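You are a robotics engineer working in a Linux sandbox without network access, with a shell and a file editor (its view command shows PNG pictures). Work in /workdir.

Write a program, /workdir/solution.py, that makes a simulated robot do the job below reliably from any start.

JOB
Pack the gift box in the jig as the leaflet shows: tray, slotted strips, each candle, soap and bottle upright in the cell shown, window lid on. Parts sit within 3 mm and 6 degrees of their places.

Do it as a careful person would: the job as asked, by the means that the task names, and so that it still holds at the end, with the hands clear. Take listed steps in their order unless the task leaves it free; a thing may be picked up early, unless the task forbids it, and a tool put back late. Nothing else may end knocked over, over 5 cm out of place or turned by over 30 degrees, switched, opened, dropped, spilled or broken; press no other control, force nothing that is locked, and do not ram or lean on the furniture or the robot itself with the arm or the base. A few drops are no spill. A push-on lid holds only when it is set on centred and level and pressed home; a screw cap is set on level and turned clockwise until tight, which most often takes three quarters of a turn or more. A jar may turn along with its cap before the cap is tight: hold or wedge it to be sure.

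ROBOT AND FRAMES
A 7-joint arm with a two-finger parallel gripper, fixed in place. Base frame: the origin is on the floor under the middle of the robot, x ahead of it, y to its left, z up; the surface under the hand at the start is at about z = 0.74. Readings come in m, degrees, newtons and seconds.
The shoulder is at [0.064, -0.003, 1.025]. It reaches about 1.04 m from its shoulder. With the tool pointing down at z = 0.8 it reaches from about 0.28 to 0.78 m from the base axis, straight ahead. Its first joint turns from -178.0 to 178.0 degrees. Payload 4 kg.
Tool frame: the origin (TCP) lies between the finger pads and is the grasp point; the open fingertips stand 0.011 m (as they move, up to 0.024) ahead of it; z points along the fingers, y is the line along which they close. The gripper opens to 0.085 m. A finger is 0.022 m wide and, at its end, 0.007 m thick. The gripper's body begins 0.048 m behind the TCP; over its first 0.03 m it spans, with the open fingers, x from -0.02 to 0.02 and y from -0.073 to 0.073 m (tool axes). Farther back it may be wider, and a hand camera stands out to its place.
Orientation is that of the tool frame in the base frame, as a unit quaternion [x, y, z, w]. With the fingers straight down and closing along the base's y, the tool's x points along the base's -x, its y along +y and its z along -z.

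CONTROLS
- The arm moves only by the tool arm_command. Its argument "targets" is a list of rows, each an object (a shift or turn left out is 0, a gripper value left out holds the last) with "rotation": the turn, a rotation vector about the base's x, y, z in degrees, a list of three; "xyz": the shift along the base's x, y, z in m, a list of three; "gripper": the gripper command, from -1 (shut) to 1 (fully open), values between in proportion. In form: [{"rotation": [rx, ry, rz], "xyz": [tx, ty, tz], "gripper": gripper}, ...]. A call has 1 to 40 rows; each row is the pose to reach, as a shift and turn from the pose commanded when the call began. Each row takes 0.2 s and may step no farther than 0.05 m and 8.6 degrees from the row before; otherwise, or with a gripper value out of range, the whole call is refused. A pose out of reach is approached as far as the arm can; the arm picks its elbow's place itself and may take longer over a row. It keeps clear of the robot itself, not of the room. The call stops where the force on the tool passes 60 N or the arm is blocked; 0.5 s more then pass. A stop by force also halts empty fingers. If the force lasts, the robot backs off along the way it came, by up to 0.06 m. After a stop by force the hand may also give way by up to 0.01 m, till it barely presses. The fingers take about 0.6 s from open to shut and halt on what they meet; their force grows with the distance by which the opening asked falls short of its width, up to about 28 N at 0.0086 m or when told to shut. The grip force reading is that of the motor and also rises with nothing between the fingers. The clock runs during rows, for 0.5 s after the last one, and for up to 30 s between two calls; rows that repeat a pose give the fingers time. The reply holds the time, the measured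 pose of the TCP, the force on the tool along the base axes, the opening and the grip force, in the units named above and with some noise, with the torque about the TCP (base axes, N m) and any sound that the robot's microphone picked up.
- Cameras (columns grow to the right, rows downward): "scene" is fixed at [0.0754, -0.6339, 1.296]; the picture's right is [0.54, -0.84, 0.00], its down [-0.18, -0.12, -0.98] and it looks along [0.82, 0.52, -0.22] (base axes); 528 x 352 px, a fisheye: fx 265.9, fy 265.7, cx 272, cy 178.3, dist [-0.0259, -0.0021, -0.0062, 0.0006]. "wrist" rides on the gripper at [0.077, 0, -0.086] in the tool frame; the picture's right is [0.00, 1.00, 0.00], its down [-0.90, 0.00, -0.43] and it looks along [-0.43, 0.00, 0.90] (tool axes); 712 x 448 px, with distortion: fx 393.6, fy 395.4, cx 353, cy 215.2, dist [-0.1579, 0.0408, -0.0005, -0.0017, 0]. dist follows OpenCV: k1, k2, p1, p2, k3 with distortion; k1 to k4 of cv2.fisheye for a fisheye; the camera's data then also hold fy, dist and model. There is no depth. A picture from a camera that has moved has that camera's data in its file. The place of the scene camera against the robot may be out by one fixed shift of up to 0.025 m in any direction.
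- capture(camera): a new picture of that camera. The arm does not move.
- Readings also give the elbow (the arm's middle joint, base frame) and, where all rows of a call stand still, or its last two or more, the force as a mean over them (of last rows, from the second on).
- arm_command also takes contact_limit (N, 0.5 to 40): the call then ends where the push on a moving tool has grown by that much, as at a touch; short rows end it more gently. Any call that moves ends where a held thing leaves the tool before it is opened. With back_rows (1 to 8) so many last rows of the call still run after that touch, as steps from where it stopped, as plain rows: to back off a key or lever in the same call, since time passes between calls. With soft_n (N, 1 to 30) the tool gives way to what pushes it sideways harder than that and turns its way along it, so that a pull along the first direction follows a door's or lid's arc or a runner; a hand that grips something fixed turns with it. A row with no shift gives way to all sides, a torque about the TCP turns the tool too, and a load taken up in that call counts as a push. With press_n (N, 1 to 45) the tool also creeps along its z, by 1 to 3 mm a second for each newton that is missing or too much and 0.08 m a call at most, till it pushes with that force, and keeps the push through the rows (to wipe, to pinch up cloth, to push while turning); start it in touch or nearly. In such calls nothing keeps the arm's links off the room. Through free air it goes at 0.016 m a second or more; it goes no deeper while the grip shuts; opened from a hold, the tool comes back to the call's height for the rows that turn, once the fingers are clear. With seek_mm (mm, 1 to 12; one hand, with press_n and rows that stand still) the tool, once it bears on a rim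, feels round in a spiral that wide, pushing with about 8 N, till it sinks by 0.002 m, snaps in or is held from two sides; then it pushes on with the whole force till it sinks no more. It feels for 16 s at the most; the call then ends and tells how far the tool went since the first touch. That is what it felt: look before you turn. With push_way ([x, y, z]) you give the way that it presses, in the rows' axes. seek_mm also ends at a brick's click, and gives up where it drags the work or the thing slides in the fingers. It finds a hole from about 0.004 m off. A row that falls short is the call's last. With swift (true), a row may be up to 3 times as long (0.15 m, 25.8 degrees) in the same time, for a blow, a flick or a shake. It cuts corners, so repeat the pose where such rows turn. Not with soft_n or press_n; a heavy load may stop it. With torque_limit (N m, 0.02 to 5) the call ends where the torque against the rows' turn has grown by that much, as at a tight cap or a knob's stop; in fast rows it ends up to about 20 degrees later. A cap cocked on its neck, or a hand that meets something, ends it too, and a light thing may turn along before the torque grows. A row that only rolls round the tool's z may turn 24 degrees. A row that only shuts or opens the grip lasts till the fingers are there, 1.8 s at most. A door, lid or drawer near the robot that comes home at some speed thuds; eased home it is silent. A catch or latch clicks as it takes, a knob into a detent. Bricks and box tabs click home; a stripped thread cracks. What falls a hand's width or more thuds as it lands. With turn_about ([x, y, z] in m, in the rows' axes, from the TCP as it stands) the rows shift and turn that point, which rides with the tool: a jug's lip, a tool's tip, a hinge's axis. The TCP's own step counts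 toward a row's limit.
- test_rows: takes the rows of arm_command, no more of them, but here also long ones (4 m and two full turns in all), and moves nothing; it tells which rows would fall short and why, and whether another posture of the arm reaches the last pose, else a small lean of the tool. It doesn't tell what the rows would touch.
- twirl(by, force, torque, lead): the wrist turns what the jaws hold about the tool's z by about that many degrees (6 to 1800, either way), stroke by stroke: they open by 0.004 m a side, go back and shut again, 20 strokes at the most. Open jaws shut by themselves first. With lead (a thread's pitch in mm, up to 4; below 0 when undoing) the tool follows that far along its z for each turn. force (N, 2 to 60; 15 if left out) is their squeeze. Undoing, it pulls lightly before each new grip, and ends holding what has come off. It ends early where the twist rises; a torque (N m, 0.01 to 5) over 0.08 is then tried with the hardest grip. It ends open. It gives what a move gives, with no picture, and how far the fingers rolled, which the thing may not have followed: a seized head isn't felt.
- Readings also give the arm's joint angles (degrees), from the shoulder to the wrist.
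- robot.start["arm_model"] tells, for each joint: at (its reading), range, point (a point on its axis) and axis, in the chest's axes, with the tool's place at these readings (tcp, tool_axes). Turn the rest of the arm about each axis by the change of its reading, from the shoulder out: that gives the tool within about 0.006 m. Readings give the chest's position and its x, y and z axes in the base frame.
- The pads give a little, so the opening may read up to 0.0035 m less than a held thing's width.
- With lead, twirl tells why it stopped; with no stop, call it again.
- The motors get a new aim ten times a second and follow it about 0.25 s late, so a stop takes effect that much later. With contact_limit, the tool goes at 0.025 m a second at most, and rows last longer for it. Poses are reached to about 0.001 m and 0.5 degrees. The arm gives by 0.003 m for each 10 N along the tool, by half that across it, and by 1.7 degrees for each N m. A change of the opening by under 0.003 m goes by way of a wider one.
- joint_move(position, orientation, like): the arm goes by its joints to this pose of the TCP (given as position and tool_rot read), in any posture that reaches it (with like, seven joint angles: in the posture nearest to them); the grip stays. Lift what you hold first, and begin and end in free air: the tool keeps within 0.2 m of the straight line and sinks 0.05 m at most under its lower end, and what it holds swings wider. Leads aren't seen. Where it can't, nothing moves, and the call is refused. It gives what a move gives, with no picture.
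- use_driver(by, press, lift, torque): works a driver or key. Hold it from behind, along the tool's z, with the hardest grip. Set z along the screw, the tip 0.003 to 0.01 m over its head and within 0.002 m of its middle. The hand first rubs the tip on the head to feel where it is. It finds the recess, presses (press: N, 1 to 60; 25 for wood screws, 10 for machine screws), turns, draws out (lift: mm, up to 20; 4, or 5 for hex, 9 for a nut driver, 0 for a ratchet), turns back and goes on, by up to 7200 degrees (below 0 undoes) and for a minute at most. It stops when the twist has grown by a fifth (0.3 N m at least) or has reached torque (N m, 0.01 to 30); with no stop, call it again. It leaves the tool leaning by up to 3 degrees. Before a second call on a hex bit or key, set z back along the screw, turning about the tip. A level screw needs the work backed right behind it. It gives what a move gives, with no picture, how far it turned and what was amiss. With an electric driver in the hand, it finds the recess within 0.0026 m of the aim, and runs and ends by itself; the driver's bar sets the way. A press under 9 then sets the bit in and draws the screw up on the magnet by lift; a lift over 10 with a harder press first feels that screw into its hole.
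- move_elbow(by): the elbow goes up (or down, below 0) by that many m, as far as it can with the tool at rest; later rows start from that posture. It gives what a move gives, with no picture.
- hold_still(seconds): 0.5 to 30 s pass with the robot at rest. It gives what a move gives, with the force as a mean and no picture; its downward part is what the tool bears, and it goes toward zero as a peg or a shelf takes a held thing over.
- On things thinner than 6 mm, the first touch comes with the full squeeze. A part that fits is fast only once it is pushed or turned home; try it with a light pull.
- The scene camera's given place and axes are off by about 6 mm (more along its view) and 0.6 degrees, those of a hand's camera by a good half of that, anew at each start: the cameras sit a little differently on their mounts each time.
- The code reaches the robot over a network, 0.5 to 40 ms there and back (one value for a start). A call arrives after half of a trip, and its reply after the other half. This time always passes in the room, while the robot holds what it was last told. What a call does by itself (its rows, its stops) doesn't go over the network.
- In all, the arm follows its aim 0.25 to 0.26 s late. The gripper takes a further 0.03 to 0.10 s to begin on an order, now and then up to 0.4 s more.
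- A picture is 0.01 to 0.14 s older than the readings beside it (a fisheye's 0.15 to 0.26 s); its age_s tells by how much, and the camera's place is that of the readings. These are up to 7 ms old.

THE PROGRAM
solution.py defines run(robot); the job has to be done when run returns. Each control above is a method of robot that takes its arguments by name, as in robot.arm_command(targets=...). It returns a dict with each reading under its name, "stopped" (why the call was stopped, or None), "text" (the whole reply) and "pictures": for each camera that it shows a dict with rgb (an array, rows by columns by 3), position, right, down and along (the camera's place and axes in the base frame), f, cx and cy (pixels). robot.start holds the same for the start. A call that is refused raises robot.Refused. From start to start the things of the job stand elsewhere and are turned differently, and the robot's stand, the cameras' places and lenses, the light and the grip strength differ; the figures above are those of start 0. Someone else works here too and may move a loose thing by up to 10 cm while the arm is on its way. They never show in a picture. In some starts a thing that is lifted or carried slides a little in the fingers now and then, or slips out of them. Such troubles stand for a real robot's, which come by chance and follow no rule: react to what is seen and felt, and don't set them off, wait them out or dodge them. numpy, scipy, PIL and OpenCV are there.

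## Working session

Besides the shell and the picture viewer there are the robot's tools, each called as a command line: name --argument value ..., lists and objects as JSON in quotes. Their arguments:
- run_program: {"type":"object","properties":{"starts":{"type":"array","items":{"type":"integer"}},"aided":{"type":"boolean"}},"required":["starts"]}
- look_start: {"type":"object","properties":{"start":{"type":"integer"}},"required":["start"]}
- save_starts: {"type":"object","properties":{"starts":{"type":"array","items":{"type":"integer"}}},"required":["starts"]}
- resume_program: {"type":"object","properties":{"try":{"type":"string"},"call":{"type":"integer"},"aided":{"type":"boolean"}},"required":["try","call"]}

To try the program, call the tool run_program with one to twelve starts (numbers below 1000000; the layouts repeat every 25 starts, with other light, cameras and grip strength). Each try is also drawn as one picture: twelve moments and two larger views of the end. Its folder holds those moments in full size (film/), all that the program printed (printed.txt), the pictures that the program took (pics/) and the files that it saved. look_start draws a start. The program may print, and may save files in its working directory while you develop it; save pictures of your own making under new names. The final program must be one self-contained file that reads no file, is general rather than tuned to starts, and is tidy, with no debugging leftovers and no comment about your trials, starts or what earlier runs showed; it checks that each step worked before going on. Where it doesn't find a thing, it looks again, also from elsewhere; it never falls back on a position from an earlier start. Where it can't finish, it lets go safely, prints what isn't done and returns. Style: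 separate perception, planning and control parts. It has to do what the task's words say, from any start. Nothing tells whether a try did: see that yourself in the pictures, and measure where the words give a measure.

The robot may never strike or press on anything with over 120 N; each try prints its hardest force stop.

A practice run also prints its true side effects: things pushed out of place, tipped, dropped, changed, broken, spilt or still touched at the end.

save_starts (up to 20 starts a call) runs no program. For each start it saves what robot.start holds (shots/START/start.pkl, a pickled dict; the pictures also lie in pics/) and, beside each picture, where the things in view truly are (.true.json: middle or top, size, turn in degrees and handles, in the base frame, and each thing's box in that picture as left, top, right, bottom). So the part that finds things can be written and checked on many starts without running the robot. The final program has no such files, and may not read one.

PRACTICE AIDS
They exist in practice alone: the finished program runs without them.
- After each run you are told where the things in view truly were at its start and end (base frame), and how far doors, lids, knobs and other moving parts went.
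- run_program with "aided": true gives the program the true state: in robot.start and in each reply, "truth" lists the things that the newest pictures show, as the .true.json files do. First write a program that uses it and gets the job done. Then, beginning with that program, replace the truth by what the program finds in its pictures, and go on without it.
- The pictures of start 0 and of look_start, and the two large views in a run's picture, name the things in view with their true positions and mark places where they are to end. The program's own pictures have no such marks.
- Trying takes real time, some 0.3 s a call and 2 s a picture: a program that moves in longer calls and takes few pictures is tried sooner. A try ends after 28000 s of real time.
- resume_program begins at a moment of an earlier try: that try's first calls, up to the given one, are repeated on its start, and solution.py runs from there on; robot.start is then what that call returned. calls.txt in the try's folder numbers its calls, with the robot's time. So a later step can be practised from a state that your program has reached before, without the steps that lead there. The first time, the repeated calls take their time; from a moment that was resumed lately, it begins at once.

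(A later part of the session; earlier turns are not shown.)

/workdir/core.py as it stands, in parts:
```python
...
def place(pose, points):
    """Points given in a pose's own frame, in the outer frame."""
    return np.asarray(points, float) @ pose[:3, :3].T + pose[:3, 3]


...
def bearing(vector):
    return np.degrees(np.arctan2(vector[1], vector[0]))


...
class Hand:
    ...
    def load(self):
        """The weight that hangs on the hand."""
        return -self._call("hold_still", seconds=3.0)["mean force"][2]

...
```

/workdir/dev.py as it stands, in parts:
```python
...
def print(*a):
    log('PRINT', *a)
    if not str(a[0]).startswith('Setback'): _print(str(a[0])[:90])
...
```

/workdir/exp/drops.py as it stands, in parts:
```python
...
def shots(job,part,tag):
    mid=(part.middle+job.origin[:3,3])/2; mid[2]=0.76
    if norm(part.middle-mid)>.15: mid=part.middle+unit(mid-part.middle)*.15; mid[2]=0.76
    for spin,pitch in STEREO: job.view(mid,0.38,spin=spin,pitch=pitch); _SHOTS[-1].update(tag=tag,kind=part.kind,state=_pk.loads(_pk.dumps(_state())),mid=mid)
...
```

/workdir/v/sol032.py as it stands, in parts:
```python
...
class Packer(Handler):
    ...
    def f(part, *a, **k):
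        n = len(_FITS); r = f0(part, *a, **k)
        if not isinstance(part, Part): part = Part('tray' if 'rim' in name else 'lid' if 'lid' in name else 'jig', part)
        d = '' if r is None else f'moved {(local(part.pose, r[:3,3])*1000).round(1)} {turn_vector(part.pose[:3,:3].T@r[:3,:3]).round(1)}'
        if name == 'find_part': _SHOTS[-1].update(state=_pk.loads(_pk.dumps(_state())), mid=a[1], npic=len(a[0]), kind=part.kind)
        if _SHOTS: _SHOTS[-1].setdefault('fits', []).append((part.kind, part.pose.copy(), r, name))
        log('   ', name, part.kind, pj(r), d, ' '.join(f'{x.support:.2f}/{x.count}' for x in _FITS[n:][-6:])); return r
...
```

View /workdir/v/end065.png

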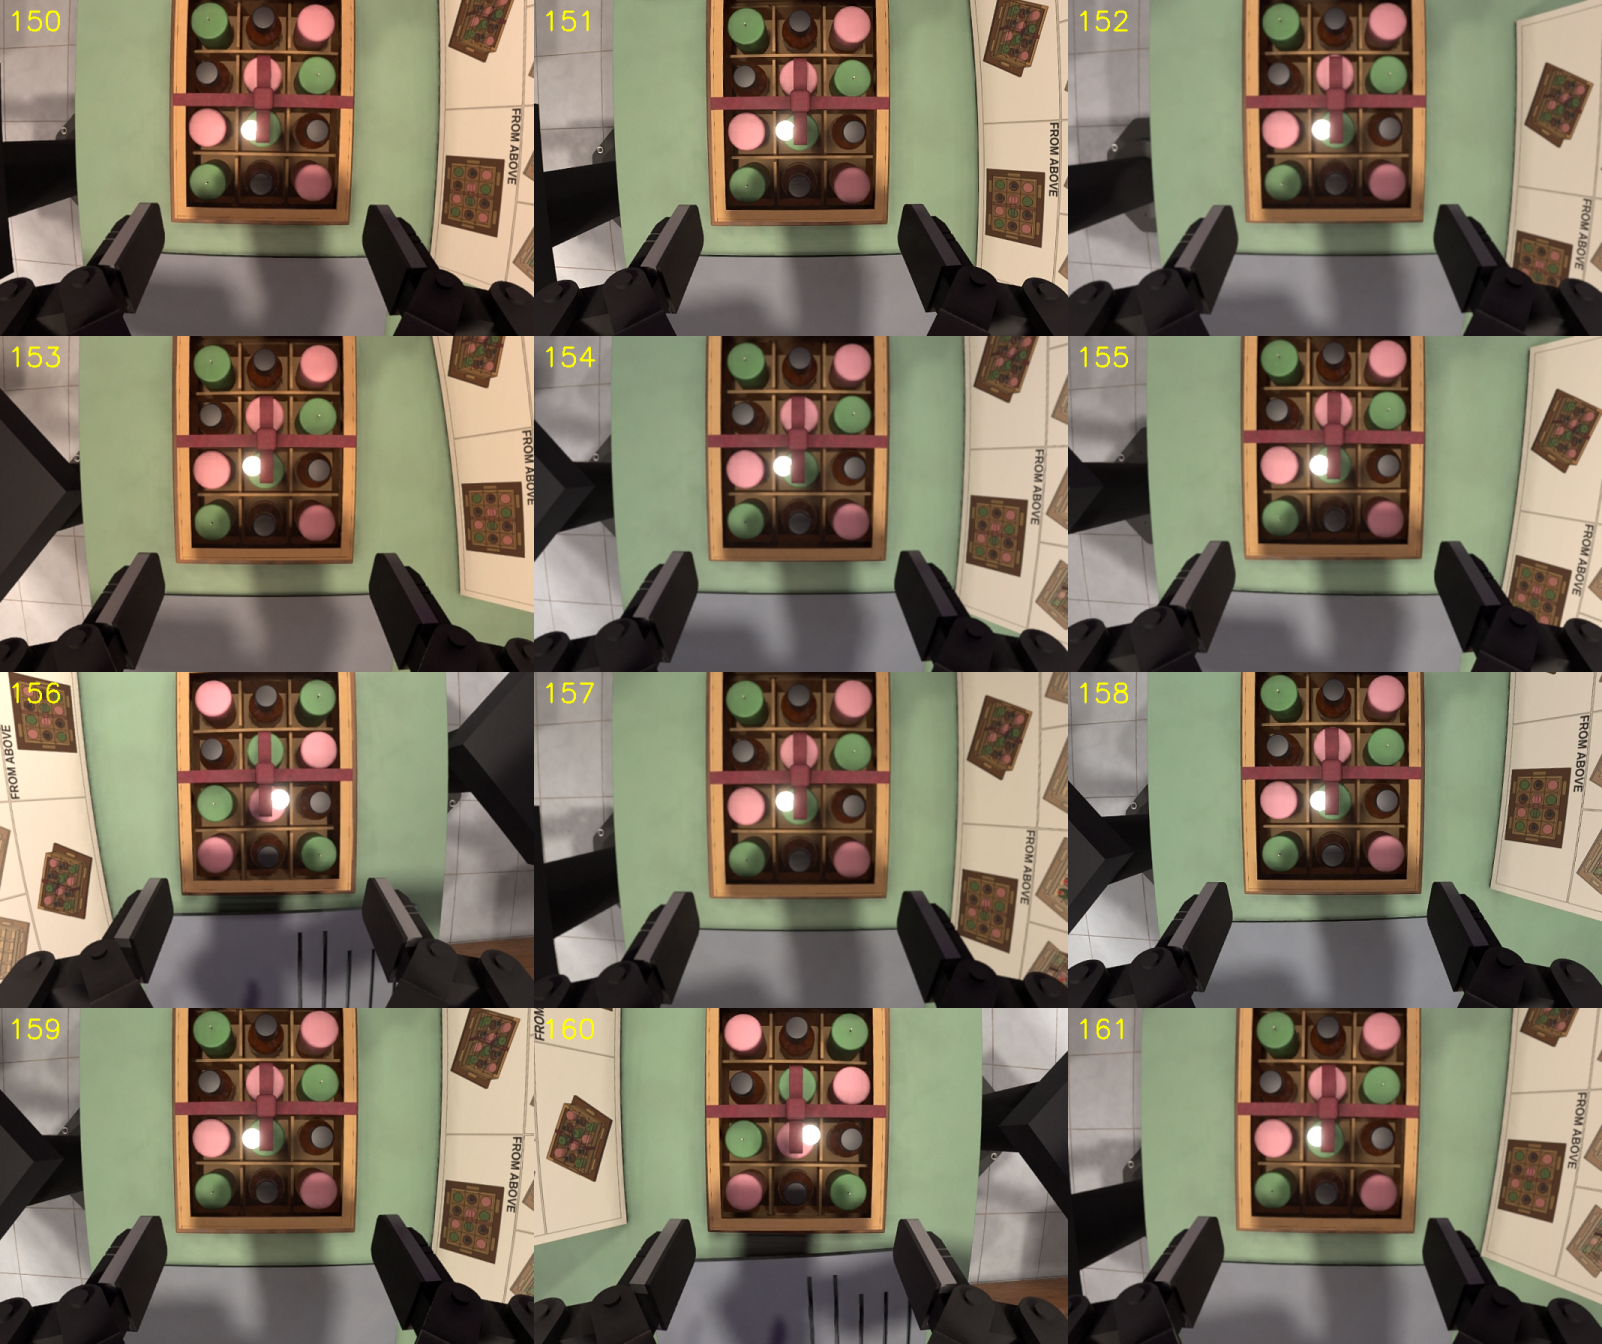

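```bash
cd /workdir && ls shots | head -3; f=$(ls shots/1000/pics/*wrist.true.json | head -1); head -c 700 $f; echo; cat dev.py; cat res.py
```

```text
0
1
10
{"time_s": 0.0, "things": [{"name": "kraft tray", "centre": [0.694, -0.23, 0.766], "size": [0.227, 0.168, 0.04], "yaw": -82.0, "tilt": 0, "foot_top_z": [0.746, 0.786], "box": [324, 241, 522, 383]}, {"name": "long strip", "centre": [0.505, 0.478, 0.762], "size": [0.214, 0.003, 0.036], "yaw": -92.0, "tilt": 0, "foot_top_z": [0.744, 0.78]}, {"name": "long strip", "centre": [0.538, 0.477, 0.762], "size": [0.214, 0.003, 0.036], "yaw": -92.0, "tilt": 0, "foot_top_z": [0.744, 0.78]}, {"name": "short strip", "centre": [0.407, 0.482, 0.762], "size": [0.155, 0.003, 0.036], "yaw": -92.0, "tilt": 0, "foot_top_z": [0.744, 0.78]}, {"name": "short strip", "centre": [0.44, 0.481, 0.762], "size": [0.155, 0.0
import pickle as _pk, time as _tm, traceback as _tb, re as _re, zlib as _zl
np.set_printoptions(precision=4, suppress=True, linewidth=200)
_SHOTS, _T0, _JOB, _N = [], _tm.time(), [], [0]
def ps(T): return 'None' if T is None else f'{(T[:3,3]*1000).round(1)} yaw {bearing(T[:3,0]):.2f} lean {turn_vector(T[:3,:3]@turn(Z*-bearing(T[:3,0])))[:2].round(2)}'
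def pj(T): return ps(T if T is None or _JOB[0].jig is None else inverse(_JOB[0].jig) @ T)
def log(*a):
    with open('log.txt', 'a') as f: f.write(_re.sub(r'\[ +', '[', _re.sub(r'(?<=\S) +', ' ', ' '.join(map(str, a)))) + '\n')
def _stack():
    return '>'.join(f.name for f in _tb.extract_stack() if f.name in _NAMES)
_call0 = Hand._call
def _call(self, control, **k):
    r = _call0(self, control, **k); _N[0] += 1
    if control == 'capture':
        c = dict(r['pictures']['wrist']); T = camera_pose(c) @ self.tool_in_camera
        c.update(tag=_stack(), tp=T[:3,3], tR=T[:3,:3], w=self.opening, truth=r.get('truth'), call=_N[0], mount=self.camera.mount.copy(), jig=_JOB[0].jig)
        _SHOTS.append(c); log(f'#{_N[0]} PIC {len(_SHOTS)-1} {_stack()}')
    else:
        e = ''
        if control == 'arm_command':
            row = k['targets'][-1]; want = frame(self.aim[:3,3] + row['xyz'], turn(row['rotation']) @ self.aim[:3,:3])
            e = f'n{len(k["targets"])} e{(local(want,self.pose[:3,3])*1000).round(1)} {apart(self.pose,want)[1]:.1f}' + (f' J{self.joints.round()} model{posture(want)[0].round()} {posture(want)[1]:.3f}' if apart(self.pose,want)[0] > 5.5*MM and not self.stopped and 'press' not in _stack() and 'feel' not in _stack() else '')
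        if 'travel' in _stack(): e += f' j{self.joints[:3].round()}'
        if control == 'move_elbow': e += ' ' + r['text'][:100].replace('\n', ' ')
        p = self.pose[:3,3] if _JOB[0].jig is None else local(_JOB[0].jig, self.pose[:3,3])
        log(f'#{_N[0]} t{r["time"]:.0f} {_stack()} {e} p{(p*1000).round(1)} F{(self.force@self.pose[:3,:3]).round(1)} M{(self.moment@self.pose[:3,:3]).round(2)} w{self.opening*1000:.1f}', ('STOP ' + _re.sub('the force on the tool changed by.*', 'touch', str(self.stopped)).replace('stopped in ', '')) if self.stopped else '', [l for l in r['text'].split('\n') if 'sound' in l or 'hear' in l] or '')
    return r
Hand._call = _call
_NAMES = {n for c in (Explorer, Handler, Packer, Hand) for n in vars(c)} - {'pending', 'view_round', '_call', 'follow', 'move', 'look', 'view_bench', 'view', 'go', 'carry_to_tray'}
_fit0 = fit_edges
_FITS = []
def fit_edges(guess, outline, pictures, reach, slack, calibrate=False):
    f = _fit0(guess, outline, pictures, reach, slack, calibrate); _FITS.append(f); return f
def _wrap(name):
    f0 = globals()[name]
    def f(part, *a, **k):
        n = len(_FITS); r = f0(part, *a, **k)
        if not isinstance(part, Part): part = Part('tray' if 'rim' in name else 'lid' if 'lid' in name else 'jig', part)
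        d = '' if r is None else f'moved {(local(part.pose, r[:3,3])*1000).round(1)} {turn_vector(part.pose[:3,:3].T@r[:3,:3]).round(1)}'
        if name == 'find_part': _SHOTS[-1].update(state=_pk.loads(_pk.dumps(_state())), mid=a[1], npic=len(a[0]), kind=part.kind)
        if _SHOTS: _SHOTS[-1].setdefault('fits', []).append((part.kind, part.pose.copy(), r, name))
        log('   ', name, part.kind, pj(r), d, ' '.join(f'{x.support:.2f}/{x.count}' for x in _FITS[n:][-6:])); return r
    globals()[name] = f
for _n in ('refit', 'refit_held', 'refit_in_cell', 'refit_rim', 'refit_jig', 'find_part', 'refit_seated_lid'): _wrap(_n)
_init0 = Explorer.__init__
def _init(self, robot): _JOB.append(self); self.jig = None; _init0(self, robot)
Explorer.__init__ = _init
_tinit = Trouble.__init__
def _trouble(self, *a): _tinit(self, *a); log('TROUBLE', *a, '|', _stack())
_print = print
def print(*a):
    log('PRINT', *a)
    if not str(a[0]).startswith('Setback'): _print(str(a[0])[:90])
Trouble.__init__ = _trouble
def _state():
    j = _JOB[0]
    pk = lambda p: None if p is None else (p.kind, p.pose, p.seat, p.lost, p.fresh)
    return dict(bench=j.bench, jig=j.jig, pad=j.pad, plan=j.plan, layout=j.layout, tray=pk(j.tray), lid=pk(j.lid), strips=[pk(p) for p in j.strips], goods=[pk(p) for p in j.goods], mount=j.hand.camera.mount, cast=j.hand.camera.cast, home=j.tray_home, centred=j.centred, checked=j.checked)
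_STEP = [0]
def checkpoint(name):
    _pk.dump(dict(_state(), call=_N[0], step=_STEP[0]), open(f'state_{name}.pkl', 'wb')); log('CHECKPOINT', name, _N[0], 'real', round(_tm.time() - _T0))
def restore(job, s):
    A = lambda x: None if x is None else np.array(x)
    un = lambda p: None if p is None else Part(p[0], A(p[1]), A(p[2]), *p[3:])
    job.bench, job.jig, job.pad, job.plan, job.layout = A(s['bench']), A(s['jig']), A(s['pad']), A(s['plan']), s['layout']
    job.tray, job.lid, job.strips, job.goods = un(s['tray']), un(s['lid']), [un(p) for p in s['strips']], [un(p) for p in s['goods']]
    job.hand.camera.mount, job.hand.camera.cast = np.array(s['mount']), np.array(s['cast']); _STEP[0] = s['step']
    job.tray_home, job.centred, job.checked = A(s.get('home')), s.get('centred', s['step'] > 10), s.get('checked', False)
    if s['step'] > 4 and 'home' not in s: job.tray.seat = frame()
_UNTIL = [None]
class _Stop(Exception): pass
_pending0 = Packer.pending
def _pending(self):
    r = _pending0(self); n = 25 - len(r)
    if n > _STEP[0]: _STEP[0] = n; checkpoint(f's{n:02d}')
    if _UNTIL[0] and n >= _UNTIL[0] and not self.held: raise _Stop
    return r
Packer.pending = _pending
_main = run
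def run(robot):
    try: _main(robot)
    except _Stop: pass
    except Exception: log(_tb.format_exc()); _print(_tb.format_exc()[-130:])
    finally:
        _pk.dump(_SHOTS, open('shots.pkl', 'wb'))
        if _JOB: checkpoint('end')

_take0 = Handler.take
def _take(self, part, grip):
    log('TAKE', part.kind, pj(part.pose), f'tilt {tilt(part.pose):.0f} w{grip.width*1000:.0f}/{grip.approach*1000:.0f} lift{tilt(grip.lift):.0f} slant{180-tilt(part.pose@grip.lift@grip.tool):.0f}'); _take0(self, part, grip)
Handler.take = _take
"res.py RUN START CHECKPOINTNAME body.py : body defines go(job)"
import sys,glob,pickle,numpy as np,build
run,start,name,body=sys.argv[1:5]
if name.isdigit():
    f=f'runs/{int(run):03d}_start{start}/shots.pkl'; sh=pickle.load(open(f,'rb'))[int(name)]; s=dict(sh['state'],call=sh['call'],step=5)
else:
    f=sorted(glob.glob(f'runs/{int(run):03d}_start{start}/state_{name}*.pkl'))[0]; s=pickle.load(open(f,'rb'))
def L(x):
    if isinstance(x,np.ndarray): return x.tolist()
    if isinstance(x,dict): return {k:L(v) for k,v in x.items()}
    if isinstance(x,(list,tuple)): return [L(v) for v in x]
    return x
src=build.core()+'\n\n'+open('dev.py').read()+'\n'+''.join(open(b).read()+'\n' for b in sys.argv[4:])+f'''
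_STATE={L(s)!r}
class _R:
    def __init__(s,r):
        s._r=r; s.start=dict(r.arm_command(targets=[{{}}])); s.start['pictures']=r.capture(camera='wrist')['pictures']
    def __getattr__(s,n): return getattr(s._r,n)
_run0=_main
def _main(robot):
    global Packer
    job=Packer(_R(robot)); restore(job,_STATE); _N[0]=_STATE['call']+2
    Packer=lambda robot: job
    go(job) if 'go' in globals() else _run0(robot)
'''
open('solution.py','w').write(src); compile(src,'s','exec'); print('try',f.split('/')[1],'call',s['call'])
```

```bash
cd /workdir && sed -n 28,75p runs/065_start161/calls.txt | cut -c1-260
```

```text
28 48.6 s capture
29 50.5 s arm_command
30 50.6 s capture
31 51.9 s arm_command
32 52.0 s capture
33 59.4 s arm_command
34 59.4 s capture
35 62.4 s arm_command
36 63.4 s move_elbow
37 63.4 s capture
38 64.6 s arm_command
39 66.5 s arm_command
40 67.3 s arm_command
41 68.2 s arm_command
42 71.8 s arm_command
43 72.9 s move_elbow
44 73.0 s capture
45 74.2 s arm_command
46 74.9 s arm_command
47 75.6 s arm_command
48 76.4 s arm_command
49 77.5 s arm_command
50 78.8 s arm_command
51 80.2 s arm_command
52 81.5 s arm_command
53 82.9 s arm_command
54 84.2 s arm_command
55 85.5 s arm_command
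56 86.9 s arm_command
57 88.2 s arm_command
58 89.5 s arm_command
59 90.9 s arm_command
60 92.2 s arm_command
61 93.6 s arm_command
62 94.9 s arm_command
63 97.0 s arm_command
64 100.4 s arm_command
65 101.6 s arm_command
66 103.5 s arm_command
67 104.4 s arm_command
68 105.8 s arm_command
69 107.5 s arm_command
70 107.5 s capture
71 110.9 s arm_command
72 110.9 s capture
73 114.3 s arm_command
74 114.3 s capture
75 118.4 s arm_command
```

```bash
cd /workdir && echo "_UNTIL[0] = 5" > until5.py && python3 build.py dev.py until5.py && grep -n "def refit_held" -A32 src/27_parts.py; grep -n "def refit(" -A28 src/2*.py
```

```text
72:def refit_held(part, picture):
73-    """The pose of a part between the pads: as it was taken, unless it has clearly slid."""
74-    outline, tool = in_shadow(outline_of(part.kind)), picture.tool
75-    across = np.abs(part.pose[:3, :3].T @ tool[:3, 1]) > 0.7
76-    loose = slack(*np.where(across, 0.3, 4), 0.2, 0.2, 0.5)
77-    tight = np.minimum(loose, slack(4, 4, 0.3, 0.2, 0.2, 0.5))
78-    slides = lattice(12 * MM, 2 * MM) @ tool[:3, [0, 2, 1]].T
79-    if part.kind in GOOD_HEIGHT:
80-        loose[5], tight = 0.01, slack(0.3, 0.3, 0.3, 0.2, 0.2, 0.01)
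81-    elif part.kind in STRIP_LENGTH:
82-        loose = tight = slack(4, 1, 0.3, 0.02, 0.2, 0.02)
83-        slides = np.outer(np.arange(-14, 15) * MM, part.pose[:3, 0])
84-    guesses = scan_edges([part.pose], slides, outline, [picture], MM)
85-    fits = [fit_edges(part.pose, outline, [picture], reach, tight) for reach in (1.5 * MM, 5 * MM)]
86-    taken = max(fits, key=lambda fit: fit.count)
87-    slid = best_fit([fit_edges(guess, outline, [picture], 2 * MM, loose) for guess in guesses[:3]], count=1.3 * taken.count + 3)
88-    return slid.pose if slid else taken.pose if taken.support > 0.4 else part.pose
89-
90-
91-def find_part(part, pictures, centre, known, fixtures):
92-    """The pose of a part that may lie in any way near a centre, or None."""
93-    if part.kind in GOOD_HEIGHT:
94-        return find_tumbled_good(part.kind, pictures, centre, known)
95-    if part.kind in STRIP_LENGTH:
96-        return find_strip(part.kind, pictures, centre, known, fixtures)
97-    return find_tumbled_box(part.kind, pictures, centre, known)
98-
99-
src/27_parts.py:16:def refit(part, pictures):
src/27_parts.py-17-    """The pose of a part that rests near where it was last seen, or None if it is not there."""
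src/27_parts.py-18-    if part.kind in GOOD_HEIGHT:
src/27_parts.py-19-        fits = [refine_good(part.kind, part.pose, pictures, slack(5, 5, 1 if tilt(part.pose) < 50 else 5, 2, 2, 0.01))]
src/27_parts.py-20-        if tilt(part.pose) < 5:
src/27_parts.py-21-            upright = refine_good(part.kind, level(part.pose), pictures, slack(5, 5, 0.3, 0.1, 0.1, 0.01))
src/27_parts.py-22-            fits = [upright._replace(count=1.25 * upright.count)] + fits
src/27_parts.py-23-        fit = best_fit(fits, count=20)
src/27_parts.py-24-    elif part.kind in STRIP_LENGTH:
src/27_parts.py-25-        outline, room = strip_outline(part.kind, PAD_THICKNESS - STRIP_FOOT), slack(5, 4, 0.5, 2, 0.3, 2)
src/27_parts.py-26-        fit = best_fit([fit_edges(part.pose, outline, pictures, 4 * MM, room)])
src/27_parts.py-27-        fit = fit or best_fit([fit_edges(part.pose, in_shadow(outline), pictures, 2.5 * MM, room)])
src/27_parts.py-28-    else:
src/27_parts.py-29-        fit = best_fit([(refine_tray if part.kind == "tray" else refine_lid)(part.pose, pictures, 5 * MM)], support=0.45)
src/27_parts.py-30-    return None if fit is None else fit.pose
src/27_parts.py-31-
src/27_parts.py-32-
src/27_parts.py-33-def uncovered(outline, pose, covers):
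src/27_parts.py-34-    """An outline less what other parts hide of it."""
src/27_parts.py-35-    def visible(eye):
src/27_parts.py-36-        edges = outline(eye)
src/27_parts.py-37-        for cover in covers:
src/27_parts.py-38-            for corners in BODY[cover.kind]:
src/27_parts.py-39-                into = inverse(cover.pose) @ pose
src/27_parts.py-40-                edges = [some(edge, ~crosses(corners, place(into, eye), place(into, edge.points))) for edge in edges]
src/27_parts.py-41-        return edges
src/27_parts.py-42-    return visible
src/27_parts.py-43-
src/27_parts.py-44-
```

run_program --starts '[150,159,161]' --aided true

```text
start 150: the program ran to its end; ended at 214 s after 136 calls; force stops 0; side effects: none; picture: runs/066_start150/film.png
truly, at the start (base frame, m): kraft tray middle [0.694, -0.23, 0.766], turned -82.0 degrees; long strip middle [0.505, 0.478, 0.762], turned -92.0 degrees; long strip middle [0.538, 0.477, 0.762], turned -92.0 degrees; short strip middle [0.407, 0.482, 0.762], turned -92.0 degrees; short strip middle [0.44, 0.481, 0.762], turned -92.0 degrees; short strip middle [0.472, 0.48, 0.762], turned -92.0 degrees; green candle middle [0.552, -0.036, 0.77], turned 55.0 degrees; oil bottle middle [0.39, -0.304, 0.776], turned -119.0 degrees; pink soap middle [0.499, -0.154, 0.773], turned 57.0 degrees; green candle middle [0.518, -0.381, 0.766], turned -50.0 degrees; oil bottle middle [0.454, -0.22, 0.776], turned -3.0 degrees; pink soap middle [0.398, 0.216, 0.767], turned 58.0 degrees; green candle middle [0.361, -0.231, 0.769], turned -121.0 degrees; oil bottle middle [0.403, -0.378, 0.77], turned 72.0 degrees; pink soap middle [0.738, -0.001, 0.759], turned 179.0 degrees; green candle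 middle [0.408, -0.152, 0.772], turned -90.0 degrees
truly, at the end (base frame, m): kraft tray middle [0.582, 0.137, 0.774], turned -89.0 degrees; long strip middle [0.505, 0.478, 0.762], turned -92.0 degrees; long strip middle [0.538, 0.477, 0.762], turned -92.0 degrees; short strip middle [0.407, 0.482, 0.762], turned -92.0 degrees; short strip middle [0.44, 0.481, 0.762], turned -92.0 degrees; short strip middle [0.472, 0.48, 0.762], turned -92.0 degrees; green candle middle [0.552, -0.036, 0.77], turned 55.0 degrees; oil bottle middle [0.39, -0.304, 0.776], turned -119.0 degrees; pink soap middle [0.499, -0.154, 0.773], turned 57.0 degrees; green candle middle [0.518, -0.381, 0.766], turned -50.0 degrees; oil bottle middle [0.454, -0.22, 0.776], turned -3.0 degrees; pink soap middle [0.398, 0.216, 0.767], turned 58.0 degrees; green candle middle [0.361, -0.231, 0.769], turned -121.0 degrees; pink soap middle [0.738, -0.001, 0.759], turned 179.0 degrees; green candle middle [0.408, -0.152, 0.772], turned -90.0 degrees; oil bottle middle [0.403, 0.009, 0.77], turned -40.0 degrees

start 159: the program ran to its end; ended at 83 s after 52 calls; force stops 0; side effects: none; picture: runs/066_start159/film.png
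truly, at the start (base frame, m): kraft tray middle [0.64, 0.305, 0.766], turned -45.0 degrees; long strip middle [0.065, 0.639, 0.762], turned -47.0 degrees; long strip middle [0.089, 0.661, 0.762], turned -47.0 degrees; short strip middle [-0.007, 0.571, 0.762], turned -47.0 degrees; short strip middle [0.017, 0.593, 0.762], turned -47.0 degrees; short strip middle [0.041, 0.616, 0.762], turned -47.0 degrees; green candle middle [0.219, 0.328, 0.766], turned -129.0 degrees; oil bottle middle [0.518, 0.221, 0.776], turned 60.0 degrees; pink soap middle [0.317, 0.192, 0.77], turned -113.0 degrees; green candle middle [0.787, 0.167, 0.766], turned -156.0 degrees; oil bottle middle [0.468, 0.049, 0.774], turned 55.0 degrees; pink soap middle [0.583, -0.008, 0.767], turned 132.0 degrees; green candle middle [0.506, 0.132, 0.772], turned 31.0 degrees; oil bottle middle [0.652, 0.032, 0.77], turned 163.0 degrees; pink soap middle [0.424, 0.257, 0.773], turned 96.0 degrees; green candle middle [0.575, 0.148, 0.772], turned 60.0 degrees
truly, at the end (base frame, m): kraft tray middle [0.346, 0.472, 0.774], turned -45.0 degrees; long strip middle [0.065, 0.639, 0.762], turned -47.0 degrees; long strip middle [0.089, 0.661, 0.762], turned -47.0 degrees; short strip middle [-0.007, 0.571, 0.762], turned -47.0 degrees; short strip middle [0.017, 0.593, 0.762], turned -47.0 degrees; short strip middle [0.041, 0.616, 0.762], turned -47.0 degrees; green candle middle [0.219, 0.328, 0.766], turned -129.0 degrees; oil bottle middle [0.518, 0.221, 0.776], turned 60.0 degrees; pink soap middle [0.317, 0.192, 0.77], turned -113.0 degrees; green candle middle [0.787, 0.167, 0.766], turned -156.0 degrees; oil bottle middle [0.468, 0.049, 0.774], turned 55.0 degrees; pink soap middle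 [0.583, -0.008, 0.767], turned 132.0 degrees; green candle middle [0.506, 0.132, 0.772], turned 31.0 degrees; oil bottle middle [0.652, 0.032, 0.77], turned 163.0 degrees; pink soap middle [0.424, 0.257, 0.773], turned 96.0 degrees; green candle middle [0.575, 0.148, 0.772], turned 60.0 degrees

start 161: the program ran to its end; ended at 144 s after 92 calls; force stops 0; side effects: none; picture: runs/066_start161/film.png
truly, at the start (base frame, m): kraft tray middle [0.692, -0.156, 0.766], turned 77.0 degrees; long strip middle [0.502, 0.558, 0.762], turned -90.0 degrees; long strip middle [0.535, 0.558, 0.762], turned -90.0 degrees; short strip middle [0.403, 0.558, 0.762], turned -90.0 degrees; short strip middle [0.436, 0.558, 0.762], turned -90.0 degrees; short strip middle [0.469, 0.558, 0.762], turned -90.0 degrees; green candle middle [0.364, 0.006, 0.769], turned 165.0 degrees; oil bottle middle [0.537, 0.026, 0.776], turned -154.0 degrees; pink soap middle [0.532, -0.122, 0.773], turned -90.0 degrees; green candle middle [0.468, -0.06, 0.772], turned -161.0 degrees; oil bottle middle [0.387, 0.141, 0.77], turned -162.0 degrees; pink soap middle [0.694, 0.051, 0.773], turned -146.0 degrees; green candle middle [0.381, -0.13, 0.772], turned -78.0 degrees; oil bottle middle [0.391, -0.261, 0.77], turned -99.0 degrees; pink soap middle [0.42, 0.264, 0.767], turned 122.0 degrees; green candle middle [0.456, 0.002, 0.772], turned 10.0 degrees
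truly, at the end (base frame, m): kraft tray middle [0.577, 0.238, 0.774], turned 90.0 degrees; long strip middle [0.502, 0.558, 0.762], turned -90.0 degrees; long strip middle [0.535, 0.558, 0.762], turned -90.0 degrees; short strip middle [0.403, 0.558, 0.762], turned -90.0 degrees; short strip middle [0.436, 0.558, 0.762], turned -90.0 degrees; short strip middle [0.469, 0.558, 0.762], turned -90.0 degrees; green candle middle [0.364, 0.006, 0.769], turned 165.0 degrees; oil bottle middle [0.537, 0.026, 0.776], turned -154.0 degrees; pink soap middle [0.532, -0.122, 0.773], turned -90.0 degrees; green candle middle [0.468, -0.06, 0.772], turned -161.0 degrees; oil bottle middle [0.387, 0.141, 0.77], turned -162.0 degrees; pink soap middle [0.694, 0.051, 0.773], turned -146.0 degrees; green candle middle [0.381, -0.13, 0.772], turned -78.0 degrees; oil bottle middle [0.391, -0.261, 0.77], turned -99.0 degrees; pink soap middle [0.42, 0.264, 0.767], turned 122.0 degrees; green candle middle [0.456, 0.002, 0.772], turned 10.0 degrees
```

```bash
cd /workdir && for s in 150 161; do echo == $s; grep -n "pack_tray\|TROUBLE\|refit\|TAKE" runs/066_start$s/log.txt | cut -d: -f2- | sed 's/pack_tray>//' | cut -c1-200 | head -40; done
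```

```text
== 150
#32 t59 measure_jig>travel>travel n11 e[-1.3 -0.1 3.4] 0.4 j[7. 18. -9.] p[18.6 -68.9 168.1] F[-0.3 0.4 -0.2] M[-0.03 -0.02 0.01] w84.9 
#33 PIC 14 measure_jig
    refit_jig jig [-0.1 -0.4 0. ] yaw -0.05 lean [-0.01 0.01] moved [-0.1 -0.4 0. ] [-0. 0. -0.] 1.00/107
#34 t63 fetch>travel>travel n15 e[-1.2 -0.8 -2.2] 0.3 j[-19. 52. 18.] p[419.9 44.7 116.2] F[-0.7 0.4 -0.2] M[-0.08 -0. 0.04] w21.5 
#35 PIC 15 fetch>spot
    refit tray [368.3 116.8 -8.6] yaw 8.40 lean [-0.02 0.05] moved [-0. 0.1 -1.3] [-0.2 0.4 0.1] 0.96/105 1.00/119 0.95/212 0.95/212
TAKE tray [368.3 116.8 -8.6] yaw 8.40 lean [-0.02 0.05] tilt 0 w3/22 lift0 slant0
#36 t64 fetch>take n3 e[-0.2 0.1 -0.3] 0.3 p[421.3 44.4 66. ] F[-0.3 -0. -0.4] M[0.01 0.03 0.01] w21.5 
#37 t66 fetch>take>feel n6 e[-0.1 0.2 0.5] 0.3 p[421.4 44.3 37.2] F[0.3 0.5 0.5] M[0.02 0.03 -0.02] w21.5 
#38 t66 fetch>take>grip n1 e[0.3 -1.1 -1.3] 0.0 p[421.5 45.4 38.5] F[0.3 -1.2 -0.5] M[0.01 0.03 0.02] w2.8 
#39 t70 carry>bring>travel>travel n16 e[-0.4 1.4 1.7] 0.5 j[26. 31. 20.] p[41.5 -80.6 119.2] F[0.1 0.4 0.9] M[-0.03 0.04 -0.02] w2.8 
#40 PIC 16 carry
    refit_held tray [-1. -1.3 72.8] yaw 0.36 lean [-0.38 0.48] moved [0.2 0.2 -0. ] [0. 0.2 0.1] 0.80/49 0.80/49 0.35/18
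#41 t71 lower_onto n3 e[0.2 -0.5 0.1] 0.4 p[41.5 -79.1 62.7] F[-0.9 0.1 0.3] M[0.01 0.06 0.04] w2.8 
#42 t73 lower_onto>feel n3 e[-0.7 -0.6 -6.3] 0.1 p[40.6 -79. 56.1] F[-0.1 0.9 -0. ] M[-0.01 -0.13 -0.06] w2.8 STOP row 3: touch 
#43 t74 lower_onto>press n4 e[0.4 -0. 1.6] 0.5 p[41. -79. 54.5] F[2.1 1.3 -2.2] M[-0. -0.4 -0.01] w2.8 
#44 t75 lower_onto>press n4 e[-0.4 0.7 -0.2] 0.0 p[42.4 -79.7 54.7] F[-0.9 -0.4 -1.9] M[-0.01 -0.37 0.02] w2.8 
#45 t76 lower_onto>press n4 e[0.2 -0.2 0.4] 0.0 p[42.6 -79.5 54.3] F[-0. 1.2 -3.2] M[0.02 -0.45 -0.01] w2.8 
#46 t78 lower_onto>press n4 e[-0.4 0.6 -0.1] 0.2 p[44. -78.3 54.4] F[-1.2 2.6 -2.5] M[-0.01 -0.41 -0.02] w2.8 
#47 t79 lower_onto>press n4 e[0. 0. 0.] 0.0 p[44. -78.3 54.4] F[-2. 3.1 -2.8] M[-0.01 -0.41 -0.06] w2.8 
#48 t80 lower_onto>press n4 e[0.1 1.6 0. ] 0.3 p[44.1 -78.1 54.4] F[-1.4 5.2 -2.7] M[-0.05 -0.3 -0.12] w2.8 
#49 t82 lower_onto>press n4 e[0. 0. 0.] 0.0 p[44.1 -78.1 54.4] F[-1.7 4.6 -4.7] M[-0.05 -0.34 -0.05] w2.8 
#50 t83 lower_onto>press n4 e[0.6 1. -0.3] 0.3 p[44.7 -77.3 54.7] F[-0.7 6. -1.6] M[-0.05 -0.26 -0.09] w3.4 
#51 t84 lower_onto>press n4 e[0. -0. 0.1] 0.1 p[44.7 -77.3 54.6] F[-0. 4.5 -3.7] M[-0.05 -0.31 -0.14] w3.4 
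#52 t86 lower_onto>press n4 e[0.1 0.4 0. ] 0.3 p[44.8 -75.9 54.6] F[-0.6 5.7 -0.5] M[-0.05 -0.2 -0.13] w3.4 
#53 t87 lower_onto>press n4 e[0.1 -0. 0.2] 0.2 p[44.9 -75.9 54.4] F[-0.1 5.9 -2.8] M[-0.06 -0.25 -0.15] w3.4 
TROUBLE the tray does not go in | lower_onto
#72 t123 measure_jig>travel>travel n14 e[-0.8 0.5 1.6] 0.4 j[50. 38. 27.] p[-62.6 -34.4 170. ] F[-0.7 -0.6 -0.8] M[0.04 0.05 0.01] w84.7 
#73 t124 measure_jig>travel>travel>raise_elbow j[45. 37. 19.] time: 124.0 position: [0.5442, 0.2005, 0.9241] tool_rot: [0.846, -0.503, 0.15, 0.088] wrist_force: [p[-62.6 -34. 170.1] F[-0.7 -0.5 0.4] M
#74 PIC 23 measure_jig
    refit_jig jig [0.7 2.4 -0. ] yaw 0.46 lean [-0. -0.] moved [0.7 2.4 -0. ] [-0. -0. 0.5] 0.94/103
#75 t128 fetch>travel>travel n14 e[0.4 2.3 -0.6] 0.3 j[-22. 52. 12.] p[422.7 36.6 113.9] F[-0. 0.2 -0.2] M[-0.04 -0.02 0. ] w22.0 
#76 PIC 24 fetch>spot
    refit tray [369.8 112.1 -8.1] yaw 8.04 lean [0.1 0.12] moved [0.3 0.8 0.3] [0.3 0.2 0.1] 0.93/99 1.00/117 0.97/216 0.97/216
TAKE tray [369.8 112.1 -8.1] yaw 8.04 lean [0.1 0.12] tilt 0 w3/22 lift0 slant0
#77 t129 fetch>take n3 e[-1. -0.9 -1.5] 0.3 p[421.4 40.2 67.5] F[0.7 -0.2 -0.5] M[0. -0.02 0.01] w22.0 
#78 t130 fetch>take>feel n6 e[-0.7 -0.8 -0.7] 0.3 p[421.7 40.2 38.7] F[0.4 0.3 -0.4] M[0. 0. 0.] w22.0 
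#79 t131 fetch>take>grip n1 e[0. -0.1 -0.4] 0.4 p[421.7 40.3 39.1] F[-0.1 -0.6 -1. ] M[-0.02 0.03 -0.04] w3.0 
#80 t135 carry>bring>travel>travel n16 e[0.8 0.4 0.6] 0.2 j[21. 30. 14.] p[42. -79.6 121.4] F[0. -0.1 0.6] M[-0.05 0.01 0.02] w3.0 
#81 PIC 25 carry
== 161
#33 t60 measure_jig>travel>travel n11 e[-0.9 -1.2 2.7] 0.4 j[18. 22. -9.] p[28.5 -65.2 168.9] F[0.6 0.2 0.2] M[-0.03 0.01 0.03] w85.1 
#34 PIC 14 measure_jig
    refit_jig jig [-0.4 0.7 0. ] yaw -0.04 lean [-0. 0.] moved [-0.4 0.7 0. ] [-0. 0. -0.] 1.00/112
#35 t63 fetch>travel>travel n10 e[-1.4 1. -1.5] 0.4 j[-22. 47. -24.] p[336.6 46.3 114.4] F[-0.4 -0.8 0.6] M[-0. -0.06 0.01] w22.8 
#36 t64 fetch>travel>travel>raise_elbow j[-19. 46. -18.] time: 64.1 position: [0.6246, -0.0981, 0.8689] tool_rot: [0.783, 0.622, -0.003, 0.005] wrist_force: p[336.3 46.7 114.9] F[0.3 -0.1 -0.4] M[-0.0
#37 PIC 15 fetch>spot
    refit tray [393.7 114. -8.1] yaw 167.03 lean [0.23 -0.25] moved [0.4 0.1 -0.5] [0.2 -0.2 -0.1] 0.89/98 0.87/106 0.91/211 0.91/210
TAKE tray [393.7 114. -8.1] yaw 167.03 lean [0.23 -0.25] tilt 0 w3/22 lift0 slant0
#38 t65 fetch>take n3 e[-0.9 -0.7 0.7] 0.3 p[335.5 45. 65. ] F[-0.2 -0.3 -0.2] M[0.02 -0.01 0.01] w22.8 
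#39 t67 fetch>take>feel n6 e[-2.1 -1. 0.5] 0.3 p[336.7 44.6 37.2] F[-0.4 0.7 -1. ] M[-0.01 -0.02 -0.01] w22.8 
#40 t68 fetch>take>settle n1 e[0.2 0.3 0.4] 0.3 p[335. 46.1 37.2] F[-0.8 -0.6 0.4] M[0. 0. -0.01] w22.8 
#41 t69 fetch>take>grip n1 e[0.4 0.6 0.3] 0.4 p[334.8 46.8 36.9] F[-1.1 -0.3 0.6] M[0.05 -0.06 0.01] w2.6 
#42 t72 carry>bring>travel>travel n15 e[1.4 -0.4 -2.1] 0.4 j[20. 40. -22.] p[-43.2 -79.7 122.9] F[0.4 -0.6 -0.2] M[0.06 -0.04 -0.01] w2.6 
#43 PIC 16 carry
    refit_held tray [-3. -0.5 76.7] yaw 179.97 lean [0.08 0.18] moved [0.5 -0.1 -0. ] [-0. 0.1 -0. ] 0.62/43 0.59/39 0.61/40
#44 t74 lower_onto n3 e[-0.4 0. 1.2] 0.2 p[-40.8 -79.4 61.5] F[-0.9 0.1 0.4] M[0.05 0.01 0.02] w2.6 
#45 t74 lower_onto>settle n1 e[-0.9 0.3 -0.2] 0.4 p[-40.2 -79.1 62.7] F[0.6 -0.7 0.6] M[0.06 0.02 -0.02] w2.6 
#46 t75 lower_onto>settle n1 e[0.7 0.1 0.2] 0.2 p[-41.7 -79.3 62.5] F[0.4 -0.5 -0.1] M[0.01 -0. -0.01] w2.6 
#47 t76 lower_onto>feel n3 e[0. 0.2 -9.1] 0.2 p[-41.2 -79.2 58.8] F[-0.1 -0.1 -0.8] M[0.06 0.04 0.05] w2.6 STOP row 3: touch 
#48 t78 lower_onto>press n4 e[0.4 0.3 2.1] 0.7 p[-41.6 -78.9 56.7] F[1.4 -0. -2.7] M[0.04 -0.37 0.08] w2.6 
#49 t79 lower_onto>press n4 e[-0.9 -0.9 0. ] 0.4 p[-42.5 -78. 56.7] F[0.3 -4.1 -0.6] M[-0.01 -0.22 0.28] w3.4 
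#50 t80 lower_onto>press n4 e[0.1 -0.1 0.5] 0.2 p[-42.6 -78.1 56.2] F[0.1 -2.2 -2.6] M[0.01 -0.36 0.25] w3.4 
#51 t82 lower_onto>press n4 e[-0.7 0.2 -0.1] 0.2 p[-43.7 -77.9 56.3] F[-1.3 -2.3 -1.4] M[0.01 -0.29 0.28] w3.4 
#52 t83 lower_onto>press n4 e[0.2 -0.1 0.2] 0.0 p[-43.9 -78. 56.1] F[-1.3 -1.7 -3.1] M[0. -0.35 0.27] w3.4 
#53 t84 lower_onto>press n4 e[-0.2 -1.4 0.1] 0.1 p[-45.5 -77.6 56. ] F[-2.1 -5.6 -3. ] M[-0.01 -0.28 0.37] w3.4 
#54 t86 lower_onto>press n4 e[0.2 0.1 -0. ] 0.1 p[-45.7 -77.5 56. ] F[-2.3 -5.2 -2.6] M[0. -0.24 0.4 ] w3.4 
#55 t87 lower_onto>press n4 e[0.1 1.7 -0.2] 0.0 p[-45.8 -77.6 56.2] F[-1.1 -3. -1.4] M[0.01 -0.2 0.37] w3.4 
#56 t88 lower_onto>press n4 e[0.5 -0.2 -0.1] 0.1 p[-46.3 -77.8 56.3] F[-0.7 -3.3 -2.7] M[0.01 -0.31 0.36] w3.4 
TROUBLE the tray does not go in | lower_onto
#75 t124 measure_jig>travel>travel n10 e[1.8 1.1 0.1] 0.5 j[-12. 46. -38.] p[67.7 15.8 172.3] F[0.2 0.7 0.3] M[0.02 0.01 -0. ] w85.2 
#76 t125 measure_jig>travel>travel>raise_elbow j[2. 41. -8.] time: 125.4 position: [0.5945, 0.1702, 0.9265] tool_rot: [0.62, 0.765, 0.112, -0.133] wrist_force: [p[68.1 15.8 172.5] F[0.5 0.2 0.1] M[-0.
#77 PIC 23 measure_jig
    refit_jig jig [0. -0.7 -0. ] yaw 0.09 lean [0. 0.] moved [0. -0.7 -0. ] [0. 0. 0.1] 1.00/103
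#78 t128 fetch>travel>travel n8 e[-3.7 -0.3 -0.7] 0.2 j[-6. 44. 8.] p[338.3 44.6 113.6] F[-0.2 -0.4 -0.2] M[0.03 -0.01 0. ] w21.4 
#79 PIC 24 fetch>spot
    refit tray [393.3 114.1 -8. ] yaw 167.01 lean [0.45 -0.36] moved [0.3 -0.1 -0.1] [-0.3 0.2 -0. ] 0.98/108 0.93/113 0.92/214 0.92/214
TAKE tray [393.3 114.1 -8. ] yaw 167.01 lean [0.45 -0.36] tilt 1 w3/22 lift0 slant1
#80 t129 fetch>take n3 e[1. -1.2 0.3] 0.4 p[332.9 44.7 65.1] F[0.6 -0.5 -0.3] M[0.04 0.03 -0.02] w21.4 
#81 t131 fetch>take>feel n6 e[1.1 -0.9 0.6] 0.4 p[333. 45.3 36.8] F[-0.2 0.3 -0.4] M[0. -0.03 -0.01] w21.4 
#82 t132 fetch>take>grip n1 e[0.1 -0. 0.2] 0.1 p[332.9 45.3 36.6] F[0.2 -1.1 0.5] M[0.04 -0.01 0.03] w2.9 
```

```bash
cd /workdir && grep -n "^BLOCK\|^JIG\|^TRAY\|^RIM\|^LID" src/*.py; python3 - <<'E'
import pickle,numpy as np
from core import *
for s in (150,159,161):
    S=pickle.load(open(f'runs/066_start{s}/shots.pkl','rb'))
    for i,p in enumerate(S):
        if 'carry' in p['tag'] or 'spot' in p['tag'] or 'measure_tray' in p['tag']:
            t=[x for x in (p['truth'] or []) if x['name']=='kraft tray']
            if not t: continue
            t=t[0]; f=[f for f in p.get('fits',[]) if f[0]=='tray']
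            r=f[-1][2] if f else None
            print(s,i,p['tag'],t['centre'],t['yaw'],t['tilt'],'| est',None if r is None else (place(r,(0,0,0.02))*1000).round(1), None if r is None else round(bearing(r[:3,0]),2),'jig',(p['jig'][:3,3]*1000).round(1),round(bearing(p['jig'][:3,0]),2))
E
```

```text
src/00_head.py:29:JIG_HALF, JIG_THICKNESS, JIG_BEVEL = np.array([140.0, 110.0]) * MM, 14 * MM, 1.5 * MM
src/00_head.py:30:BLOCK_OUTER, BLOCK_HEIGHT = np.array([130.4, 100.8]) * MM, 11.8 * MM
src/00_head.py:31:BLOCK_HALF_LENGTH, BLOCK_WIDTH, BLOCK_SPREAD = 25 * MM, 15 * MM, 70 * MM
src/00_head.py:32:TRAY_HALF, TRAY_STEP = np.array([113.5, 84.0]) * MM, 20 * MM
src/00_head.py:33:RIM_OUTER, RIM_INNER = np.array([110.0, 80.5]) * MM, np.array([104.5, 78.0]) * MM
src/00_head.py:34:TRAY_HEIGHT, TRAY_FLOOR, TRAY_WEIGHT = 40 * MM, 4 * MM, 0.5
src/00_head.py:44:LID_HALF, LID_HEIGHT, LID_FRAME = np.array([114.5, 85.0]) * MM, 51 * MM, 12.2 * MM
src/20_things.py:7:BLOCKS = ([(s * BLOCK_OUTER[0] * X, s * X, Y) for s in (-1, 1)]
src/50_job.py:480:LID_SEAT = frame(Z * TRAY_STEP)
150 15 pack_tray>fetch>spot [0.694, -0.23, 0.766] -82.0 0 | est [ 694.6 -230.6  765.4] -81.64 jig [578.1 137.8 754. ] -90.05
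150 16 pack_tray>carry [0.576, 0.139, 0.842] -90.0 3 | est [576.9 138.7 846.8] -89.69 jig [578.1 137.8 754. ] -90.05
150 24 pack_tray>fetch>spot [0.694, -0.232, 0.766] -82.0 0 | est [ 695.3 -231.9  765.9] -81.54 jig [580.5 137.1 754. ] -89.59
150 25 pack_tray>carry [0.58, 0.137, 0.845] -90.0 3 | est [580.7 136.3 848.3] -89.46 jig [580.5 137.1 754. ] -89.59
150 33 pack_tray>fetch>spot [0.693, -0.229, 0.766] -82.0 0 | est [ 694.  -229.1  765.6] -81.48 jig [582.6 136.8 754. ] -89.15
150 34 pack_tray>carry [0.583, 0.139, 0.849] -89.0 0 | est [583.5 139.6 848.5] -88.53 jig [582.6 136.8 754. ] -89.15
150 35 pack_tray>measure_tray>measure_jig [0.582, 0.137, 0.774] -89.0 0 | est [582.6 137.  774. ] -89.15 jig [582.6 136.8 754. ] -89.15
159 15 pack_tray>fetch>spot [0.64, 0.305, 0.766] -45.0 0 | est [639.4 304.9 766. ] -44.93 jig [345.2 471.1 754. ] -45.03
159 16 pack_tray>carry [0.347, 0.471, 0.85] -45.0 1 | est [346.2 471.2 850.2] -45.12 jig [345.2 471.1 754. ] -45.03
159 17 pack_tray>measure_tray>measure_jig [0.346, 0.472, 0.774] -45.0 0 | est [344.8 472.4 774.4] -45.02 jig [345.2 471.1 754. ] -45.03
161 15 pack_tray>fetch>spot [0.692, -0.156, 0.766] 77.0 0 | est [ 691.7 -155.6  765.9] 76.87 jig [578.8 238.4 754. ] -90.15
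161 16 pack_tray>carry [0.578, 0.24, 0.846] 90.0 5 | est [578.4 241.3 850.7] 89.82 jig [578.8 238.4 754. ] -90.15
161 24 pack_tray>fetch>spot [0.692, -0.156, 0.766] 77.0 0 | est [ 691.6 -154.9  766. ] 76.95 jig [578.1 238.3 754. ] -90.06
161 25 pack_tray>carry [0.58, 0.239, 0.85] 90.0 0 | est [580.2 239.5 849.8] 90.14 jig [578.1 238.3 754. ] -90.06
161 26 pack_tray>measure_tray>measure_jig [0.577, 0.238, 0.774] 90.0 0 | est [577.5 238.5 773.7] -89.94 jig [578.1 238.3 754. ] -90.06
```

```bash
cd /workdir && grep -n "def jig_outline" -B3 -A22 src/20_things.py; grep -n "BLOCKS" src/*.py | head; for r in 062 ; do for d in runs/${r}_start*; do echo $d $(grep -c "pack_tray>lower_onto>press\|^#[0-9]* t[0-9]* lower_onto>press" $d/log.txt); done; done
```

```text
12-    return rectangle(JIG_HALF, -JIG_BEVEL, "brown")
13-
14-
15:def jig_outline(eye):
16-    edges = [edge for edge in board_outline(eye) if (eye - edge.points[0]) @ edge.outward[0] < 0]
17-    for middle, out, run in BLOCKS:
18-        top = middle + BLOCK_HEIGHT * Z
19-        edges.append(line(top - run * BLOCK_HALF_LENGTH * 0.9, top + run * BLOCK_HALF_LENGTH * 0.9, out, "bright"))
20-        for side in (-run, run):
21-            corner = top + side * BLOCK_HALF_LENGTH
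22-            edges.append(line(corner - out * 0.002, corner - out * 0.011, side, "bright", 3 * MM))
23-    return edges
24-
25-
26-def find_jig(pictures):
27-    """The jig, with its x to the robot's right and its y away from the robot, or None."""
28-    grid = ground_grid((0.45, 0.2), 0.65, TABLE_HEIGHT + JIG_THICKNESS, 6 * MM)
29-    layers = [(evidence(pictures, "jig", grid), slab(JIG_HALF, 0.2, 0)),
30-              (evidence(pictures, "brown", grid), slab(JIG_HALF, 0.02, 0.02))]
31-    (score, pose), = search(layers, grid, 0.21, np.arange(0, 180, 3))
32-    if score < 0.4:
33-        return None
34-    if pose[:2, 1] @ pose[:2, 3] < 0:
35-        pose = pose @ flat((0, 0, 0), 180)
36-    fit = fit_edges(pose, board_outline, pictures, 12 * MM, slack(10, 10, 3, 0.5, 0.5, 3))
37-    return fit.pose if fit.support > 0.4 else None
src/20_things.py:7:BLOCKS = ([(s * BLOCK_OUTER[0] * X, s * X, Y) for s in (-1, 1)]
src/20_things.py:17:    for middle, out, run in BLOCKS:
src/30_planning.py:68:    for middle, out, run in BLOCKS:
runs/062_start1014 0
runs/062_start1081 0
runs/062_start1088 0
runs/062_start1095 1
runs/062_start1101 0
runs/062_start1112 0
runs/062_start1132 0
runs/062_start131 0
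runs/062_start132 3
runs/062_start136 0
```

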